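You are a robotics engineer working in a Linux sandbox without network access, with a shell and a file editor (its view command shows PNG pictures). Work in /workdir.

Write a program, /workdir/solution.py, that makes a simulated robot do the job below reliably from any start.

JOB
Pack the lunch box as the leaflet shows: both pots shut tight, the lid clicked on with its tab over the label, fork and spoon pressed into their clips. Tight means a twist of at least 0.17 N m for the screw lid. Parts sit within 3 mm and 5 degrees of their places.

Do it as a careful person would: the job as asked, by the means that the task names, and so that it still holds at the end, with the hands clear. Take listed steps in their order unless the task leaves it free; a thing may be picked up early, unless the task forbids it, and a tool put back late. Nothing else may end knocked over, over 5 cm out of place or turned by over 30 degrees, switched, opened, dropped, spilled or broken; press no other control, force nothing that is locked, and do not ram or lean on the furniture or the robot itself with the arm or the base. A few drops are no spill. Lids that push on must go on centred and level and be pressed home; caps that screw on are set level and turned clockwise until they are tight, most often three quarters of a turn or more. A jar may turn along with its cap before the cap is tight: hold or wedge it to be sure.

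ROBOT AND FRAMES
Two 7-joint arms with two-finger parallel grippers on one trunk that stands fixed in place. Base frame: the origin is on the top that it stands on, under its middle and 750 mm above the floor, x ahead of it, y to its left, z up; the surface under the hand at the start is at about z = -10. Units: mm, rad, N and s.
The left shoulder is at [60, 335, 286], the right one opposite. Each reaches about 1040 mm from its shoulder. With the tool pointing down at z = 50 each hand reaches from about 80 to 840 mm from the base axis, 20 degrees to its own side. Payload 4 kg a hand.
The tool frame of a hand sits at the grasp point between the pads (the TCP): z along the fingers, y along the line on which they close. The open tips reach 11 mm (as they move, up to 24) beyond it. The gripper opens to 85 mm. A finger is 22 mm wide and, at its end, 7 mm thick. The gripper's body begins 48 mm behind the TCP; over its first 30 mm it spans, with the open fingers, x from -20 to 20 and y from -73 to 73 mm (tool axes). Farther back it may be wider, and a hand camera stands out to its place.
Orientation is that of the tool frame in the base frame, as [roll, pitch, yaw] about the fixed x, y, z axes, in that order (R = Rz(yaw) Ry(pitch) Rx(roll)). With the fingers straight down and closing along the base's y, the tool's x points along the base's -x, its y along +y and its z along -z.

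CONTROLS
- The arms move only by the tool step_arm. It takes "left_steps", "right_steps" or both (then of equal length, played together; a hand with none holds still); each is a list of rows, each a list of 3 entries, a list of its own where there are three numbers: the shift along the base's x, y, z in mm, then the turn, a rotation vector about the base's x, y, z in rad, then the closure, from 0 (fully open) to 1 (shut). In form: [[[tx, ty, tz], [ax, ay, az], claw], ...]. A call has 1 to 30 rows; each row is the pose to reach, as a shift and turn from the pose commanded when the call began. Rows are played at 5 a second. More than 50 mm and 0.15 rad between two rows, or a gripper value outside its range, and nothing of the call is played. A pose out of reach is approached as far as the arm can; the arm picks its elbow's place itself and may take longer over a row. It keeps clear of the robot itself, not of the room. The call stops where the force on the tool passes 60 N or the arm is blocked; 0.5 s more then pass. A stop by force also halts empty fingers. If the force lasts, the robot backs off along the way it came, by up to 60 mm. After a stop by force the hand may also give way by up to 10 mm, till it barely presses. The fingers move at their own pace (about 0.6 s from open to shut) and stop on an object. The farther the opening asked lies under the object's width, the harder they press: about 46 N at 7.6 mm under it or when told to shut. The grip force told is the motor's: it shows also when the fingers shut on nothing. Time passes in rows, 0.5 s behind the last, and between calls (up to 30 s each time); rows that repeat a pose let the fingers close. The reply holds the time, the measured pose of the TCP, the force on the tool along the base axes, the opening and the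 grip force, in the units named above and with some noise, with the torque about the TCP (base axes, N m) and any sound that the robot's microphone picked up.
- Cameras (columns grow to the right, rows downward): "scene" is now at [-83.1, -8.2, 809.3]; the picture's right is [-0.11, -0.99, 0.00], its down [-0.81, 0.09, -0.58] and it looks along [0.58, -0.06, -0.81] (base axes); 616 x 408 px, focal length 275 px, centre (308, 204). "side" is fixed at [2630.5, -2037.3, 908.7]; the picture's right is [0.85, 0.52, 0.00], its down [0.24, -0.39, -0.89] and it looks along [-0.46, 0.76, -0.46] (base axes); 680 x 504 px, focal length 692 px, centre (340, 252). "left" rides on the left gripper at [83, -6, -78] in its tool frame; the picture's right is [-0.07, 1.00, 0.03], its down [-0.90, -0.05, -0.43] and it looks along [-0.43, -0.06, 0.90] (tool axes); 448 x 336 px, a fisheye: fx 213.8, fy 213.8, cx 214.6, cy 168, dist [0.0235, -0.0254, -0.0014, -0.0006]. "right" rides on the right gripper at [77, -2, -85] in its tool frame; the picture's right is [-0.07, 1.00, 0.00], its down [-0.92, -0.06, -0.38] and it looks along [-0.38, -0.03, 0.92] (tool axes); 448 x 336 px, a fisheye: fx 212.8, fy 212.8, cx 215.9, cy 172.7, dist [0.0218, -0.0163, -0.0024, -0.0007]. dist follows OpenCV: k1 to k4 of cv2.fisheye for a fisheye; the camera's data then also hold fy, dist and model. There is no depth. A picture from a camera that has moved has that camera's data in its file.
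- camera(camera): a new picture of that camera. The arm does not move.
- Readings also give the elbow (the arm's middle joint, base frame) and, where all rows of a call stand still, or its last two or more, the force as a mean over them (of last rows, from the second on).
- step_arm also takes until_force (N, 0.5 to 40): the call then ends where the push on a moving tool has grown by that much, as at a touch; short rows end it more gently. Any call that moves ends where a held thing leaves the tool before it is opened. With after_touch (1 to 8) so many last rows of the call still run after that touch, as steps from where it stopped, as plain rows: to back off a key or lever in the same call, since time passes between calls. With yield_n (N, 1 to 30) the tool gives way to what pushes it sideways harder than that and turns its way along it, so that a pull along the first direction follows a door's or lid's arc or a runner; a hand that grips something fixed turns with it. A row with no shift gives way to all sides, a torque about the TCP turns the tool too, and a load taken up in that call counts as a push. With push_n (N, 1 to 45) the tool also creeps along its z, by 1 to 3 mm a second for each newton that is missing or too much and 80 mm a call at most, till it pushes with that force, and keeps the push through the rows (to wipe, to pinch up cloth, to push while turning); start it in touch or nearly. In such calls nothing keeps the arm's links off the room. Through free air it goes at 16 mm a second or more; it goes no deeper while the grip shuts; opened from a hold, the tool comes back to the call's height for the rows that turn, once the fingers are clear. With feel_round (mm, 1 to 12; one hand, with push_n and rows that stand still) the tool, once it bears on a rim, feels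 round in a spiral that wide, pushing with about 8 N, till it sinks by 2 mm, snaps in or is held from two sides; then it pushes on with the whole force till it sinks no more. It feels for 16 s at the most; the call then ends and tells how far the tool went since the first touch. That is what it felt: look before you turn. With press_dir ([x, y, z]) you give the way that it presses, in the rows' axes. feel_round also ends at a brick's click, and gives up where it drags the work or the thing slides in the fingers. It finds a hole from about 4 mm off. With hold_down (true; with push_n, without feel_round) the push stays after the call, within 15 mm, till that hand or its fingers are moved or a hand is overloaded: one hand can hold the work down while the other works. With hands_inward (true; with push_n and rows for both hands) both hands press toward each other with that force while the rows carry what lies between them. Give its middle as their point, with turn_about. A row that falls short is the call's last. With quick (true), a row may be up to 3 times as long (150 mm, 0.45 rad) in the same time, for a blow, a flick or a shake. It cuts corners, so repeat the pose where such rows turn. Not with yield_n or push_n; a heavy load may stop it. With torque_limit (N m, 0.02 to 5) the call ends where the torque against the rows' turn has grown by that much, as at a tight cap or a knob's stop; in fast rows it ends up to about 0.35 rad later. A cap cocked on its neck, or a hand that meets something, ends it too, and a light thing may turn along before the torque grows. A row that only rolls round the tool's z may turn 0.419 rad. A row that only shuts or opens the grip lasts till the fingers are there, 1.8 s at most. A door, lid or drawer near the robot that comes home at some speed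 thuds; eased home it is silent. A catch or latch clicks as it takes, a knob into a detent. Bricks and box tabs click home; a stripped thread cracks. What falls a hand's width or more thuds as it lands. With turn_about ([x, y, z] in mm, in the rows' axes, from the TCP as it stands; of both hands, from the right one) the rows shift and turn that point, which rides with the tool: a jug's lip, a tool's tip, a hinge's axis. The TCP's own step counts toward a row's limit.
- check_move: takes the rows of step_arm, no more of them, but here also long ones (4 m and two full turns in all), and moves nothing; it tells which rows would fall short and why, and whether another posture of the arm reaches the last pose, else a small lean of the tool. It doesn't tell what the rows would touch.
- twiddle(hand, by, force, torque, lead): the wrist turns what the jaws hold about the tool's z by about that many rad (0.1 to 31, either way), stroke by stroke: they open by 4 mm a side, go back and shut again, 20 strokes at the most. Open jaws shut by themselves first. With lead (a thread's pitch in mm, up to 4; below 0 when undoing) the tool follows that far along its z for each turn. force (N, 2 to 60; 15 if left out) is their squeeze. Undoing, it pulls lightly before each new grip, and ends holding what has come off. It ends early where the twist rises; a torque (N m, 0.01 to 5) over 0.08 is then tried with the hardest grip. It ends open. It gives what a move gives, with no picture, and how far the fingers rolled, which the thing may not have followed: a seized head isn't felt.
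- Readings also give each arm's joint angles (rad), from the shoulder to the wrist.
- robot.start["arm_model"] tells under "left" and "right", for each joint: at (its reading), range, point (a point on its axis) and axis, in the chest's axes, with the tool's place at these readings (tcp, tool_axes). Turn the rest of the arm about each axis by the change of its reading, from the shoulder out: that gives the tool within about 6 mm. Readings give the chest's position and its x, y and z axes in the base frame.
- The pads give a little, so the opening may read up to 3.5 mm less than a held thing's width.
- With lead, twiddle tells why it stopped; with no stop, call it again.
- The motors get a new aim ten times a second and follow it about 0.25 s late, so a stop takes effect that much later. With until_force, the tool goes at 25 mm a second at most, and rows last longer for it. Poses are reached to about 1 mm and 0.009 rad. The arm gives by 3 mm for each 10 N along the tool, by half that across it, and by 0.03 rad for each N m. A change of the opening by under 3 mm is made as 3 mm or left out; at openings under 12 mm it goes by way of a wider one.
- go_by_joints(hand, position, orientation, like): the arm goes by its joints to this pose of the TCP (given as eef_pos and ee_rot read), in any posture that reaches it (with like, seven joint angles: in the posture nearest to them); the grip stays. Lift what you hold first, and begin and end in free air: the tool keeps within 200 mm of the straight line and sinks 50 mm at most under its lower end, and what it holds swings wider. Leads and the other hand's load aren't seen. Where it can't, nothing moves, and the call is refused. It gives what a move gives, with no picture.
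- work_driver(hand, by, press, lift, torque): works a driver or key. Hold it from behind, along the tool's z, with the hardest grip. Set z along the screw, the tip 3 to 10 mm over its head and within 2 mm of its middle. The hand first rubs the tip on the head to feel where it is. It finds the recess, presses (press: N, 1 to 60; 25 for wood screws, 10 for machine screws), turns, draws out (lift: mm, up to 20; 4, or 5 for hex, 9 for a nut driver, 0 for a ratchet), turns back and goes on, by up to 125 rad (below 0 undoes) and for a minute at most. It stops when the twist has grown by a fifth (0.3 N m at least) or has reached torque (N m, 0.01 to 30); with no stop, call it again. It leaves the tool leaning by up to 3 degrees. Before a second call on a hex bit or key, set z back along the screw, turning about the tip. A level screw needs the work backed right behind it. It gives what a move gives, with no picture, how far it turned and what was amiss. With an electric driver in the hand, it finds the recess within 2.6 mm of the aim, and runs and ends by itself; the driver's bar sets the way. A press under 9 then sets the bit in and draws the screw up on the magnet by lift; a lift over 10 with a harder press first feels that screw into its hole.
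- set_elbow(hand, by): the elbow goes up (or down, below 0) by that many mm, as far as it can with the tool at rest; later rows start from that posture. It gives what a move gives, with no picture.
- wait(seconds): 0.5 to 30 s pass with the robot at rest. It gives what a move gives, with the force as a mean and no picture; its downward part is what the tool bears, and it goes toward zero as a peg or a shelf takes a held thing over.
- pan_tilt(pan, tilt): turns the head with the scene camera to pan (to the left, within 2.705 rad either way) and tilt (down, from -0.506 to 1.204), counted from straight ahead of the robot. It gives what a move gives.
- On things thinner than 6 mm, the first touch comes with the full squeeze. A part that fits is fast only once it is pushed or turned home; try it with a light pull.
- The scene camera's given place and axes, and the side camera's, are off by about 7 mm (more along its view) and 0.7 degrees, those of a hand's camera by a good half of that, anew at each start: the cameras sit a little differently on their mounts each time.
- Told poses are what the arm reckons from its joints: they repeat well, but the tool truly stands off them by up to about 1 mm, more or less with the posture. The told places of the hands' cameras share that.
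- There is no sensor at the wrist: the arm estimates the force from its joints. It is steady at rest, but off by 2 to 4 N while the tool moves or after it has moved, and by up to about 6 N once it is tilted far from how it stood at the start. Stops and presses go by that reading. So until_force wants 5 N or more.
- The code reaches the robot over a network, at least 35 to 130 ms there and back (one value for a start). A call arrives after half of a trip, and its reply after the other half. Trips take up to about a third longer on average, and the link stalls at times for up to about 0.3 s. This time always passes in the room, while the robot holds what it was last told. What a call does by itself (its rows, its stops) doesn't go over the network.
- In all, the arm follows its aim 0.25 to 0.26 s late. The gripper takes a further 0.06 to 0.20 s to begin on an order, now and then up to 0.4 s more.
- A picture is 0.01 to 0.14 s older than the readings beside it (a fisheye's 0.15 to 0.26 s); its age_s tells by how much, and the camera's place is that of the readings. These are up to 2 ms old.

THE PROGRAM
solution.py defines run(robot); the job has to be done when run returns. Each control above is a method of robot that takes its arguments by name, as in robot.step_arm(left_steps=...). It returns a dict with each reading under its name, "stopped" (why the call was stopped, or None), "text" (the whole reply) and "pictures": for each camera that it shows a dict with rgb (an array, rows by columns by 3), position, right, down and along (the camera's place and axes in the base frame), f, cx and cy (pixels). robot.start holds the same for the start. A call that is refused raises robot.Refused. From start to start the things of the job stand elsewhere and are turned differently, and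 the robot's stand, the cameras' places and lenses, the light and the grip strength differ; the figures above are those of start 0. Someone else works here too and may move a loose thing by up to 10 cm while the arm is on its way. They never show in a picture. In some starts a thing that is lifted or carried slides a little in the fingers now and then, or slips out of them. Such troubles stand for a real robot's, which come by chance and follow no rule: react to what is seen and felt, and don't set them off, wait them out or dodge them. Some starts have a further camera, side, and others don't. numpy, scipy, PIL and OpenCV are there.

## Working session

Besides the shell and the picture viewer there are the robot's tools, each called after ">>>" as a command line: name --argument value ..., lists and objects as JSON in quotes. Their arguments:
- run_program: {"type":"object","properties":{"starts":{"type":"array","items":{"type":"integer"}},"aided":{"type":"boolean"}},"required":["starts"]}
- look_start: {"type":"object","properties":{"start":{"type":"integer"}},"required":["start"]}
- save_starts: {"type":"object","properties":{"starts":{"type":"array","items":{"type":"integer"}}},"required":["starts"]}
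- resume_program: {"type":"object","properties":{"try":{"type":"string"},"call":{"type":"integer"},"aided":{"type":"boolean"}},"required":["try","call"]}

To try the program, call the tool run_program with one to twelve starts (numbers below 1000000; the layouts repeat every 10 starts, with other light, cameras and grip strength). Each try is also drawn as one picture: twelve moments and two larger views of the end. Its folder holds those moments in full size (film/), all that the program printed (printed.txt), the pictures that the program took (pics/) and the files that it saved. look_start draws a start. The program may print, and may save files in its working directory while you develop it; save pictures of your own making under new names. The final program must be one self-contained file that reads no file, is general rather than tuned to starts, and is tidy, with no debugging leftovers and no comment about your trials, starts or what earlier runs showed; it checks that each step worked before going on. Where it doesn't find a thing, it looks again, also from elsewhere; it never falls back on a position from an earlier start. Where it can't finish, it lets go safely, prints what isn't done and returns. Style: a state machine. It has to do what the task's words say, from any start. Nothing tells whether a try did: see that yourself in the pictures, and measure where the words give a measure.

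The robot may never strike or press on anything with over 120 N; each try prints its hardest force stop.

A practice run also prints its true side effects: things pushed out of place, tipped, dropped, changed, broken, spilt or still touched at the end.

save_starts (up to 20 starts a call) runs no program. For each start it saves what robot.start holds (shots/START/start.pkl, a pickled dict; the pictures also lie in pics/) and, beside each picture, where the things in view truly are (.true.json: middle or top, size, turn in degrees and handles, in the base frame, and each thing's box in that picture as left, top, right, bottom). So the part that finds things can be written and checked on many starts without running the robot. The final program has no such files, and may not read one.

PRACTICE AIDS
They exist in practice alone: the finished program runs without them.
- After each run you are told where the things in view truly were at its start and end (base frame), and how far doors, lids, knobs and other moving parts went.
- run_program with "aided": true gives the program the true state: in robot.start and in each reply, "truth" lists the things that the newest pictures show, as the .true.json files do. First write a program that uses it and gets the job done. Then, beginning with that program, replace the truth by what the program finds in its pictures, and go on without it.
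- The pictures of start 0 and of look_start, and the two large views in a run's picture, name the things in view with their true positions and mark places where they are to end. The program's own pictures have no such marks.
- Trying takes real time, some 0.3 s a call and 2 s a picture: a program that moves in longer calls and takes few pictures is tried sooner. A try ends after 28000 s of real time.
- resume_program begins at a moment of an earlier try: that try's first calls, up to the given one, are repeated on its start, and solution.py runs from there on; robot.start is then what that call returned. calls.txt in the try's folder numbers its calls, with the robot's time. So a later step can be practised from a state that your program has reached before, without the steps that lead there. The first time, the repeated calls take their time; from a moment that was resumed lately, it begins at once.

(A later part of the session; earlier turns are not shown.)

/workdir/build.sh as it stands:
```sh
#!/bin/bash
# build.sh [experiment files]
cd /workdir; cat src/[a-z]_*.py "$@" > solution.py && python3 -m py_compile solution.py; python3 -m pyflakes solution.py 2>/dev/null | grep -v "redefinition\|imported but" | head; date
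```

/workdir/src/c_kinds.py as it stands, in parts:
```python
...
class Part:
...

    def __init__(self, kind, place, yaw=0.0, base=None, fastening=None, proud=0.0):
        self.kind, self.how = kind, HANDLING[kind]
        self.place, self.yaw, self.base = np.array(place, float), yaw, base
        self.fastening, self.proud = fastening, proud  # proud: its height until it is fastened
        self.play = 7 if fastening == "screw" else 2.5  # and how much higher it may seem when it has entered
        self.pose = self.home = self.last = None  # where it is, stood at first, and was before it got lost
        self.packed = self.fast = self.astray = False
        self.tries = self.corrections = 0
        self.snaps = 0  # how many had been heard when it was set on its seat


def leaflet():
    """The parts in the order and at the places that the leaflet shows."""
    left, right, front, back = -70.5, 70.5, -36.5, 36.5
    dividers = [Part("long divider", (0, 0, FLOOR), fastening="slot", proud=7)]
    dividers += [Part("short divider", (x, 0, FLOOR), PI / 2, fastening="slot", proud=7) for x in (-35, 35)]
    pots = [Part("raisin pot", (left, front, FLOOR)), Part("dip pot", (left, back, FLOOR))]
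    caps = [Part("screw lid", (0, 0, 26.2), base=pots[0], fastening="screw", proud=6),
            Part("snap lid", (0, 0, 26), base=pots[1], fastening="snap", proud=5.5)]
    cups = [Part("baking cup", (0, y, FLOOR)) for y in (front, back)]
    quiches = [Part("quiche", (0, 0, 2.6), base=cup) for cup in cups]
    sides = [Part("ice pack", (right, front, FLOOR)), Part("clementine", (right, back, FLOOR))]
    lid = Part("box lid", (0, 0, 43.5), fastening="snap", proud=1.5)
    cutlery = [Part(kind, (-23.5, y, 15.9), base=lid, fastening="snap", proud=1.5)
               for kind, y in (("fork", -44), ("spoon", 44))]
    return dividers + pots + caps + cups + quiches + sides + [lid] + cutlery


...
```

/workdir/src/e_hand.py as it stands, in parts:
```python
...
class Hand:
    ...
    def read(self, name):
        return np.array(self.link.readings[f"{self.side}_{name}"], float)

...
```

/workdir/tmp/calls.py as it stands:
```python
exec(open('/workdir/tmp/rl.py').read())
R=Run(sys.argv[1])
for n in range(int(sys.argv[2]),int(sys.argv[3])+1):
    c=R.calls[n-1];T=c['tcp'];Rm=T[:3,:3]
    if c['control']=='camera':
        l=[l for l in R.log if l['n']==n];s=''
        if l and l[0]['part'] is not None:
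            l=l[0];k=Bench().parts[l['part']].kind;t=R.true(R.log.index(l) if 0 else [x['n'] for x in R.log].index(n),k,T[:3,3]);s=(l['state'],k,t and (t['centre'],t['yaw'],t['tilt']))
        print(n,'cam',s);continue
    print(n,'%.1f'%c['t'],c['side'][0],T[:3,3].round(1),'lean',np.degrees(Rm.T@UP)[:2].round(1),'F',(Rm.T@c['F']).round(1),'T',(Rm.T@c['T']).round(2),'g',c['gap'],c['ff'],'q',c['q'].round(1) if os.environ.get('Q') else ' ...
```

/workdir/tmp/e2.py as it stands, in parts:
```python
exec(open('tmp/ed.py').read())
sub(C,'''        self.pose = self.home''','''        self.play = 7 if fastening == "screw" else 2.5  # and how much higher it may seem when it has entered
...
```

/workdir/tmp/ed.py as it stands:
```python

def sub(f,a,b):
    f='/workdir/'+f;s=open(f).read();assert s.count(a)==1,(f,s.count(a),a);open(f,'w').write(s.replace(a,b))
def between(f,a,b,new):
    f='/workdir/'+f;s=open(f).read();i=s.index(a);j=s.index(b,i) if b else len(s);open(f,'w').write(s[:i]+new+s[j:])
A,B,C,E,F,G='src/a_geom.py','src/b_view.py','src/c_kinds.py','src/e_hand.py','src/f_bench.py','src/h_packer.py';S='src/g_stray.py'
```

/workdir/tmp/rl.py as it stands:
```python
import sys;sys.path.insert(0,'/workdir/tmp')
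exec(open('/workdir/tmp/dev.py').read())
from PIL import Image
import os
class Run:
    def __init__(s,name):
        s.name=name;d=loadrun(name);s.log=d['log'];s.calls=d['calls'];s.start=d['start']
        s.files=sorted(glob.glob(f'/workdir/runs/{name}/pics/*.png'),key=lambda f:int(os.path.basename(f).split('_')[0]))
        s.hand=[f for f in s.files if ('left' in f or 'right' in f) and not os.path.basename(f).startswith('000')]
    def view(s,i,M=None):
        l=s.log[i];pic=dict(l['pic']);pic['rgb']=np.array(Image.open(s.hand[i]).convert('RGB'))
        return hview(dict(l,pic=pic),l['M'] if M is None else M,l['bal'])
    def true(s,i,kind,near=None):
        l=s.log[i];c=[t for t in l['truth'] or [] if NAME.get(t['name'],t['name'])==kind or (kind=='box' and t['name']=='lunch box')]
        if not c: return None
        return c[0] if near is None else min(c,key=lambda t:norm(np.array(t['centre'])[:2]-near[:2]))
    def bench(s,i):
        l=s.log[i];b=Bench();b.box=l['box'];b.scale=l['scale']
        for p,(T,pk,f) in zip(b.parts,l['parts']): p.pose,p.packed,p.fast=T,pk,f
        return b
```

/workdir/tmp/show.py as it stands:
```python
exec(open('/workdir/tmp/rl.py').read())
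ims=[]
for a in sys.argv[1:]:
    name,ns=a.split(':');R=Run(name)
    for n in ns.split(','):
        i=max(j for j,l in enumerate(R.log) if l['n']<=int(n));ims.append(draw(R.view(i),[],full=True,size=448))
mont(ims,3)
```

```bash
cd /workdir && python tmp/calls.py 035_start70 212 224 | cut -c1-120| tail -7; python tmp/calls.py 035_start75 285 287 | cut -c1-120; python tmp/calls.py 035_start75 890 936 | grep -v "n [12]  $" | cut -c1-130;  python tmp/calls.py 035_start75 978 994 | cut -c1-130; for r in runs/03[05]_* runs/02[26]_*; do echo ${r:5} $(grep -A12 "== LOCATE \(fork\|spoon\)" $r/trace.txt | grep "met at" | awk '{print $5}' | tr '\n' ' '); done | paste - - - -; python tmp/show.py 035_start75:251,882,897,984,1002 035_start70:181
```

```text
218 388.6 r [418.6 163.4  36.1] lean [ 0.1 -0.1] F [ 0.7 -0.2 -1. ] T [-0.07 -0.11 -0.12] g 58.3 0.1 q  n 1  
219 389.3 r [417.2 163.6  36.3] lean [ 0.1 -0.1] F [ 0.9  0.9 -0.7] T [ 0.13 -0.05 -0.09] g 58.3 0.1 q  n 1  
220 390.1 r [418.5 163.8  36.5] lean [-0.2  0.2] F [-0.3 -0.7 -0.5] T [-0.14  0.05  0.03] g 58.3 0.1 q  n 1  
221 391.5 r [418.5 163.7  36.3] lean [-0.2  0.2] F [-0.4 -0.6 -0.4] T [-0.14  0.05  0.03] g 43.9 1.0 q  n 3  
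222 392.6 r [418.5 163.7  36.3] lean [-0.2  0.2] F [-0.4 -0.6 -0.6] T [-0.14  0.05  0.04] g 46.8 0.0 q  n 3  
223 394.2 r [418.5 163.7  36.4] lean [-0.2  0.2] F [-0.3 -0.7 -0.8] T [-0.16  0.05  0.04] g 43.9 39.7 q  n 3  
224 cam ('grasp', 'raisin pot', None)
285 cam ('grasp', 'screw lid', None)
286 507.1 r [374.1 175.6  29.9] lean [-0.  0.] F [ 0.5  1.2 -0.4] T [ 0.27 -0.14 -0.06] g 48.7 38.2 q  n 3  
287 cam ('grasp', 'screw lid', None)
892 1423.5 r [ 559.8 -227.3   39.8] lean [0.9 0.2] F [ 0.8 -0.9  0.4] T [-0.18 -0.23  0.05] g 11.5 49.4 q  n 3  
893 cam ('grasp', 'fork', None)
894 1426.1 r [ 559.5 -227.4  114.1] lean [0.9 0.2] F [ 1.3 -1.3  1.3] T [-0.22 -0.36  0.15] g 11.5 48.8 q  n 7  
895 1431.0 r [493.4 -14.5 113.7] lean [-0.2 -0. ] F [-1.1  0.7  2. ] T [0.12 0.23 0.19] g 11.5 48.9 q  n 21  
897 cam ('carry', 'fork', None)
902 1437.5 r [491.3 -11.5 100.5] lean [-0.2  0.5] F [-1.4  0.2  1. ] T [0.08 0.27 0.08] g 11.5 48.4 q  n 3  
906 1441.8 r [492.1 -11.   96.7] lean [0.5 0.6] F [-1.2  1.6 -1.2] T [0.14 0.29 0.13] g 11.5 48.3 q  n 8 5.5 row 5 (right hand): t
907 1443.5 r [492.6 -10.3  96.2] lean [0.5 0.5] F [-1.1 -0.3 -4.3] T [0.02 0.56 0.16] g 11.5 48.6 q  n 6 5.5 row 5 (right hand): t
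913 1450.0 r [491.5 -10.2  96.6] lean [0.3 0. ] F [-1.  -0.  -0.1] T [-0.04  0.3   0.07] g 11.5 48.3 q  n 6 5.5 row 5 (right hand)
919 1456.6 r [492.7 -10.8  96.3] lean [0.6 0.3] F [-1.2  1.6 -0.1] T [0.37 0.28 0.07] g 11.5 49.1 q  n 8 5.5 row 6 (right hand): t
920 1458.1 r [492.8 -10.4  96.1] lean [0.5 0.2] F [-1.4  0.4 -2.4] T [0.27 0.59 0.16] g 11.5 48.3 q  n 6 5.5 row 4 (right hand): t
926 1465.2 r [490.6 -11.1  96.1] lean [ 0.6 -0.1] F [-1.2  1.2  0.5] T [0.23 0.31 0.08] g 11.5 49.4 q  n 7 5.5 row 5 (right hand):
927 1466.8 r [490.6 -10.2  96.2] lean [0.1 0.4] F [-1.6 -0.2 -1.5] T [ 0.26  0.48 -0.02] g 11.5 49.0 q  n 6 5.5 row 5 (right hand)
933 1473.8 r [493.9 -10.   95.9] lean [0.3 0.3] F [-3.   0.7 -0.9] T [0.18 0.56 0.1 ] g 11.5 49.2 q  n 6 5.5 row 4 (right hand): t
934 1475.4 r [494.7  -9.9  95.1] lean [ 0.5 -0.2] F [-2.6 -1.3 -2.9] T [0.11 0.55 0.05] g 11.5 48.5 q  n 5 5.5 row 5 (right hand):
936 1477.8 r [493.9 -11.1 106.2] lean [-0.  -0.3] F [-1.2  1.3  1.1] T [0.22 0.36 0.27] g 11.5 48.8 q  n 3  
978 1556.8 r [ 560.5 -227.8   38.9] lean [ 0.5 -0.2] F [ 0.7 -0.9  1.7] T [-0.19 -0.19  0.19] g 25.7 0.1 q  n 1  
979 1558.5 r [ 560.5 -228.4   39.2] lean [ 0.5 -0.2] F [ 0.4 -1.3  1.6] T [-0.28 -0.17  0.14] g 11.5 49.1 q  n 3  
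980 cam ('grasp', 'fork', None)
981 1561.3 r [ 560.7 -228.1  114.5] lean [ 0.5 -0.2] F [ 1.  -0.2  1.5] T [-0.1  -0.28  0.15] g 11.5 48.5 q  n 7  
982 1566.1 r [495.1 -13.1 113.3] lean [ 0.  -0.1] F [-1.   0.5  1.6] T [0.08 0.21 0.11] g 11.5 48.9 q  n 21  
983 1567.0 r [493.8  -8.5 113.8] lean [ 0.1 -0.1] F [-0.7  0.   1.1] T [-0.02  0.11  0.1 ] g 11.5 49.0 q  n 1  
984 cam ('carry', 'fork', None)
985 1568.8 r [493.6  -8.4 113.7] lean [ 0.1 -0.1] F [-0.7 -0.1  0.9] T [-0.09  0.16  0.14] g 11.5 48.9 q  n 2  
986 1569.7 r [494.8 -10.  109.9] lean [ 0.2 -0.6] F [0.1 0.7 0.9] T [0.15 0.11 0.12] g 11.5 48.8 q  n 1  
987 1570.6 r [493.6  -8.8 110.3] lean [ 0.1 -0.1] F [0.7 1.7 1.1] T [ 0.21 -0.07  0.2 ] g 11.5 48.7 q  n 1  
988 1571.4 r [494.9  -9.  108.8] lean [ 0.1 -0.2] F [0.1 1.9 0.6] T [0.27 0.13 0.15] g 11.5 48.2 q  n 1  
989 1572.6 r [493.9  -9.5 101. ] lean [ 0.1 -0.1] F [-0.7  1.   1. ] T [0.28 0.1  0.  ] g 11.5 49.2 q  n 3  
990 1574.8 r [494.4  -9.   95.5] lean [ 0.3 -0.1] F [-1.   0.2 -1.7] T [0.17 0.21 0.14] g 11.5 48.8 q  n 8 5.5 row 8 (right hand):
991 1576.3 r [494.6  -9.1  95. ] lean [ 0.6 -0.1] F [-1.2 -1.1 -3.7] T [0.04 0.5  0.13] g 11.5 48.6 q  n 5 5.5 row 4 (right hand):
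992 1577.1 r [494.2  -9.1  94.1] lean [ 0.2 -0.1] F [-0.6 -0.1 -4. ] T [0.04 0.57 0.08] g 11.5 48.8 q  n 1  
993 1578.0 r [494.2  -9.1  93.3] lean [ 0.4 -0.2] F [-0.6  0.6 -5.6] T [-0.06  0.59  0.03] g 11.5 48.1 q  n 1  
994 1578.9 r [494.4  -9.   95.3] lean [ 0.4 -0.2] F [-1.6 -0.9 -3.2] T [-0.06  0.52 -0.02] g 11.5 49.1 q  n 1  
030_start58 2.5 1.9	030_start59 1.8 2.3	030_start60 1.4 2.5	030_start61 0.7 3.9
035_start70 3.2 2.9	035_start71	035_start72 3.1 1.9	035_start73 3.7 0.4
035_start74 3.4 1.9	035_start75 5.2 5.6 5.1 5.2 4.1 3.8 1.7	035_start76 2.1 1.9	035_start77 3.9 1.4
022_start21 3.0 0.1	022_start22 0.7 1.1	022_start23 2.0 1.8	022_start24 0.2 2.9
022_start25 0.9 2.6	022_start26 1.9 3.0	022_start27 2.0 1.2	022_start28 1.1 1.8
026_start40 3.3 0.9	026_start42	026_start44 1.9 1.9	026_start45 2.5 1.4
```

View /workdir/tmp/m.png

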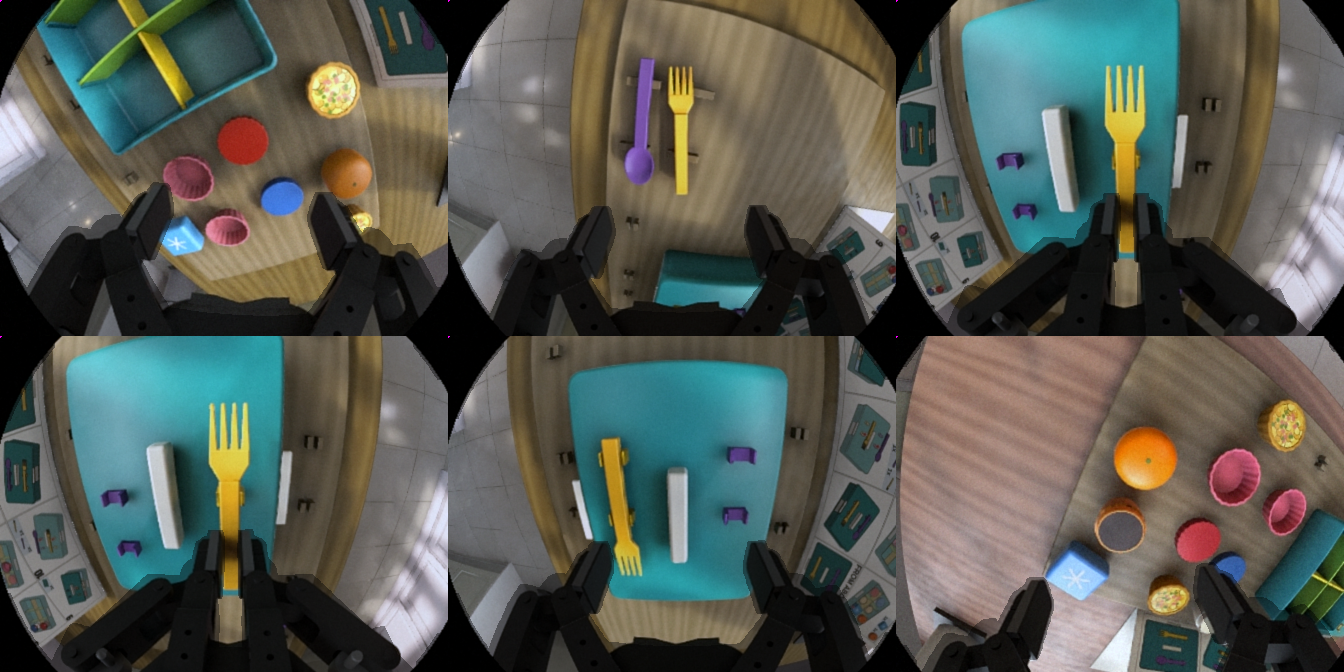

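```bash
cd /workdir && grep -A3 "== LOCATE \(fork\|spoon\)" runs/03[0-4]_*/trace.txt runs/02[26]_*/trace.txt | grep "locate\|==" | sed 's/.*== LOCATE//; s/\/trace.txt.*locate//' | paste - - | sort | cut -c1-130; cat tmp/reg.py | head -60
```

```text
 fork	runs/022_start21 right m 97 9 true-est [0.3 0.  0.2] yaw -0.2 tilt 0 gap 85.2 0.0 w -1.2
 fork	runs/022_start22 right m 99 7 true-est [-0.2 -0.5 -0.7] yaw -0.0 tilt 2 gap 85.2 0.0 w -1.5
 fork	runs/022_start23 right m 98 12 true-est [ 0.6 -0.2 -0.1] yaw 0.9 tilt 2 gap 85.0 0.1 w -1.7
 fork	runs/022_start24 right m 99 12 true-est [ 1.1  0.9 -0.9] yaw 0.3 tilt 2 gap 84.8 0.1 w -1.6
 fork	runs/022_start25 right m 95 0 true-est [ 0.1  0.1 -0. ] yaw 0.6 tilt 2 gap 84.8 0.2 w -1.4
 fork	runs/022_start26 right m 97 12 true-est [ 1.4  1.1 -1.1] yaw 0.3 tilt 0 gap 85.2 0.1 w -1.1
 fork	runs/022_start27 right m 96 10 true-est [-0.2 -0.  -0.9] yaw 0.7 tilt 0 gap 85.1 0.0 w -1.6
 fork	runs/022_start28 right m 87 16 true-est [ 0.3 -0.  -1.1] yaw -0.4 tilt 0 gap 85.1 0.0 w 1.6
 fork	runs/026_start40 right m 79 true-est [-0.4 -0.1  1.1] yaw 0.2 tilt 2 gap 85.2 0.0 w -1.3
 fork	runs/026_start44 right m 95 9 true-est [-0.   0.7 -0.1] yaw 0.5 tilt 2 gap 85.1 0.0 w -1.6
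 fork	runs/026_start45 right m 99 16 true-est [1.  0.1 0.7] yaw 0.8 tilt 2 gap 85.3 0.1 w -1.4
 fork	runs/030_start58 right m 93 16 true-est [-0.5  0.7  0.2] yaw -0.3 tilt 0 gap 84.8 0.0 w 1.6
 fork	runs/030_start59 right m 100 11 true-est [-0.7  0.3  0.8] yaw 0.9 tilt 2 gap 84.8 0.0 w -1.9
 fork	runs/030_start60 right m 97 11 true-est [-0.7 -0.  -0.2] yaw -0.1 tilt 2 gap 85.2 0.1 w -1.3
 fork	runs/030_start61 right m 96 14 true-est [ 0.5  0.1 -1.1] yaw 0.2 tilt 0 gap 85.2 0.0 w -1.2
 fork	runs/031_start63 right m 96 44 true-est [-0.2 -0.   0.8] yaw 0.8 tilt 2 gap 85.2 0.0 w -1.7
 fork	runs/031_start63 right m 97 12 true-est [ 0.1  0.4 -0.1] yaw 0.9 tilt 0 gap 85.2 0.2 w -1.7
 fork	runs/031_start63 right m 97 9 true-est [ 0.1  0.5 -0.2] yaw 0.8 tilt 0 gap 85.2 0.1 w -1.7
 fork	runs/031_start63 right m 98 16 true-est [0.3 0.5 0.4] yaw 0.9 tilt 0 gap 85.2 0.0 w -1.7
 fork	runs/031_start63 right m 98 9 true-est [0.2 0.3 0.1] yaw 0.9 tilt 0 gap 84.8 0.1 w -1.7
 fork	runs/031_start63 right m 99 10 true-est [0.2 0.3 0.2] yaw 0.9 tilt 0 gap 85.2 0.1 w -1.7
 fork	runs/033_start65 right m 100 39 true-est [1.4 0.8 1.1] yaw 0.4 tilt 2 gap 84.9 0.1 w -1.4
 fork	runs/034_start67 right m 100 9 100 true-est [ 0.4  0.5 -0.5] yaw 0.3 tilt 0 gap 85.3 0.1 w -1.6
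 fork	runs/034_start67 right m 99 13 true-est [-0.4 -0.4  0.2] yaw 0.5 tilt 0 gap 85.3 0.1 w 1.5
 spoon	runs/022_start21 right m 89 0 true-est [ 1.6 -0.6  0.2] yaw 0.2 tilt 0 gap 84.8 0.0 w -1.1
 spoon	runs/022_start22 right m 96 12 true-est [ 0.4  0.1 -2.1] yaw -0.3 tilt 0 gap 85.2 0.2 w 1.6
 spoon	runs/022_start23 right m 96 15 true-est [-0.2  0.1 -0.4] yaw 0.4 tilt 5 gap 85.0 0.1 w 1.5
 spoon	runs/022_start24 right m 96 15 true-est [-1.1  0.2  0.3] yaw 0.1 tilt 0 gap 85.3 0.0 w 1.7
 spoon	runs/022_start25 right m 97 4 true-est [-0.2  1.   0.7] yaw 0.1 tilt 0 gap 85.2 0.1 w 1.7
 spoon	runs/022_start26 right m 92 13 true-est [1.9 0.6 0.1] yaw -0.2 tilt 0 gap 85.2 0.0 w -1.2
 spoon	runs/022_start27 right m 95 15 true-est [-0.1  1.3 -1.3] yaw 0.1 tilt 0 gap 85.1 0.0 w 1.6
 spoon	runs/022_start28 right m 95 14 true-est [-0.4 -0.5 -0.4] yaw -0.6 tilt 0 gap 85.1 0.0 w 1.9
 spoon	runs/026_start40 right m 93 13 true-est [-0.9 -0.3 -0.5] yaw -0.4 tilt 0 gap 85.2 0.1 w 1.8
 spoon	runs/026_start44 right m 94 14 true-est [-0.3  0.3 -0.5] yaw 0.2 tilt 0 gap 85.1 0.0 w 1.7
 spoon	runs/026_start45 right m 95 14 true-est [ 0.1  0.7 -1.2] yaw 0.4 tilt 0 gap 85.3 0.0 w 1.7
 spoon	runs/030_start58 right m 96 17 true-est [-0.6 -0.1 -0.3] yaw -0.5 tilt 0 gap 84.8 0.1 w 1.9
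 spoon	runs/030_start59 right m 96 15 true-est [ 0.6  0.4 -0.7] yaw 0.3 tilt 0 gap 85.1 0.1 w 1.2
 spoon	runs/030_start60 right m 97 14 true-est [0.2 0.6 0.3] yaw -0.2 tilt 0 gap 85.2 0.1 w 1.8
 spoon	runs/030_start61 right m 91 8 true-est [ 0.4 -0.9  1.4] yaw 0.6 tilt 0 gap 85.2 0.0 w -1.1
 spoon	runs/033_start65 right m 89 4 true-est [-0.2  0.3 -1.1] yaw 0.6 tilt 0 gap 85.2 0.0 w 1.7
 spoon	runs/033_start65 right m 97 8 true-est [-0.5  0.   1.7] yaw 0.3 tilt 1 gap 85.2 0.0 w 1.9
 spoon	runs/034_start67 right m 94 4 94 true-est [-0.   0.8  0.7] yaw 0.2 tilt 0 gap 84.8 0.0 w 1.6
# reg.py MODE(stock|close) SEEDS RUN...   perception regression, seed 0 = unchanged pictures
import os;os.environ['OMP_NUM_THREADS']='1';os.environ['OPENBLAS_NUM_THREADS']='1'
exec(open('/workdir/tmp/rl.py').read())
cv2.setNumThreads(0)
from multiprocessing import Pool
import zlib
def aug(R,i,seed):
    l=R.log[i];pic=dict(l['pic']);im=np.float32(Image.open(R.hand[i]).convert('RGB'))
    if seed:
        r=np.random.default_rng(zlib.crc32((R.name+l['side']).encode())+seed)
        g=im.mean(2,keepdims=True);im=(g+(im-g)*r.uniform(.8,1.15))*r.uniform(.75,1.25)*r.uniform(.95,1.05,3)
        im=cv2.GaussianBlur(im,(0,0),r.uniform(.1,.7))+r.normal(0,r.uniform(0,2),im.shape)*(g>4)
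    pic['rgb']=np.uint8(im.clip(0,255));return hview(dict(l,pic=pic),l['M'],l['bal'])
def err(kind,T,tr,b):
    c=[truepose(t,b.scale)[1] for t in tr or [] if NAME.get(t['name'],t['name'])==kind]
    per=HANDLING[kind].period
    return min([norm((Q-T)[:2,3])+(20*(abs(wrap(yaw_of(Q)-yaw_of(T),per))>.15) if per else 0) for Q in c],default=np.nan)
def stock(a):
    name,seed=a;R=Run(name);L=R.log;I=[i for i,l in enumerate(L) if l['state']=='take_stock'][:8];b=R.bench(I[0]);V=[aug(R,i,seed) for i in I]
    tr=[t for i in I for t in L[i]['truth']];rec=[];_r=b.refine;_c=b.candidates;out=[]
    def cand(kind,*a,**k):
        f=_c(kind,*a,**k);rec.extend((kind,r,T) for r,T in f);return f
    ms=[]
    def ref(kind,*a,**k): m,T=_r(kind,*a,**k);ms.append((T,m));return m,T
    b.candidates=cand;b.refine=ref;b.take_stock(V)
    for p in b.parts:
        if p.pose is None: out.append((name,seed,'stock',p.kind,0,99,0));continue
        r=[r for k,r,T in rec if T is p.pose][0];m=[m for T,m in ms if T is p.pose][0]
        rival=max([q for k,q,T in rec if k!=p.kind and b.lies_on(p.kind,p.pose,T[:3,3]) and q>min([x for kk,x,TT in rec if any(TT is o.pose for o in b.parts if o.kind==k)],default=0)],default=0)
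        out.append((name,seed,'stock',p.kind,m,err(p.kind,p.pose,tr,b),r-rival))
    return out
def close(a):
    name,seed=a;R=Run(name);L=R.log;out=[]
    for i,l in enumerate(L[:-1]):
        st=l['state']
        if st not in('locate','check','grasp') or L[i+1]['state']==st: continue
        b=R.bench(i+1);V=[aug(R,j,seed) for j in ([i] if st=='grasp' else [i-1,i])];cur=b.parts[l['part']]
        for p in b.parts:
            if p.pose is None or not(p is cur or st=='check' and cur.kind=='clementine' and b.in_sight(p) and 'div' not in p.kind): continue
            m,T=b.refine(p.kind,p.pose@level((1,-1,0),.01),V,b.solids(b.rider(p).kind,b.rider(p).pose) if b.rider(p) else [])
            out.append((name+':%d'%l['n'],seed,st,p.kind+'*'*bool(b.rider(p)),m,err(p.kind,T,l['truth'],b),0))
    return out
if __name__=='__main__':
    jobs=[(n,int(s)) for n in sys.argv[3:] for s in sys.argv[2].split(',')]
    with Pool(2) as p: O=[o for r in p.map(globals()[sys.argv[1]],jobs,1) for o in r]
    pickle.dump(O,open('/workdir/tmp/reg.pkl','wb'))
    for k in sorted({o[3] for o in O}):
        s='%-14s'%k
        for st in sorted({o[2] for o in O}):
            A=np.array([o[4:] for o in O if o[2]==st and o[3]==k])
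            if len(A): s+=' | %s m %.2f %.2f e %.1f %.1f'%(st[:2],A[:,0].min(),np.percentile(A[:,0],10),np.nanmean(A[:,1].clip(0,5)),np.nanmax(A[:,1]))+(' lead %.2f'%A[:,2].min() if st=='stock' else '')
        print(s)
    print('; '.join('%s/%d %s %s %.2f %.1f'%(o[0].replace('_start','_'),*o[1:6]) for o in O if (o[4]<.48 or o[5]>(6 if o[2]=='stock' else 2.8)) and not('div' in o[3] and o[4]>.48 and o[5]<6))[:2500])
```

```bash
cd /workdir && cat > tmp/e3.py <<'EOF'
exec(open('tmp/ed.py').read())
sub(C,'''        self.play = 7 if fastening == "screw" else 2.5  # and how much higher it may seem when it has entered
''','')
sub(C,'''fastening=None, proud=0.0):''','''fastening=None, proud=0.0, play=2.5):''')
sub(C,'''        self.place, self.yaw, self.base = np.array(place, float), yaw, base
        self.fastening, self.proud = fastening, proud  # proud: its height until it is fastened
''','''        self.place, self.yaw, self.base, self.fastening = np.array(place, float), yaw, base, fastening
        self.proud, self.play = proud, play  # its height in its seat until it is fastened, and how that varies
''')
sub(C,'fastening="screw", proud=6)','fastening="screw", proud=6, play=7)')
sub(C,'base=lid, fastening="snap", proud=1.5)','base=lid, fastening="snap", proud=1.5, play=4.5)')
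EOF
python tmp/e3.py && ./build.sh exp/log.py && python -c "import solution"; cat tmp/u2.py; ls runs/035_start70; cat runs/035_start70/printed.txt | head
```

```text
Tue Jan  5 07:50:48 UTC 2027
exec(open('/workdir/tmp/rl.py').read())
for name in sys.argv[1:]:
    R=Run(name);L=R.log;print(name)
    for i in range(1,len(L)-1):
        if L[i]['state']=='check' and L[i+1]['state']!='check':
            b=R.bench(i+1);D=[t['centre'] for t in L[i]['truth'] if 'divider' in t['name'] and norm(np.array(t['centre'])[:2]-b.box[:2,3])<50]
            if len(D)<3: continue
            tb=level(np.r_[np.mean(D,0)[:2],b.box[2,3]],yaw_of(b.box))
            s='%d %s box %s'%(i,L[i]['side'][0],apply(inverse(b.box),tb[:3,3])[:2].round(1))
            for p in b.parts:
                if p.packed and 'divider' not in p.kind and 'lid' not in p.kind:
                    t=R.true(i,p.kind,p.pose[:3,3])
                    if t: s+=' %s%s/%s'%(p.kind[:3],(apply(inverse(tb),t['centre'])-(p.place if p.base is None else p.base.place)*b.scale)[:2].round(1),(-b.box[:3,:3].T@b.error(p)[:3])[:2].round(1))
            print(s.replace('  ',' ').replace('[ ','['))
calls.txt
film
film.png
log.pkl
pics
printed.txt
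solution.py
trace.txt
[186] GRASP: the fingers met something on their way down to the raisin pot
[896] The lunch box is packed.
```

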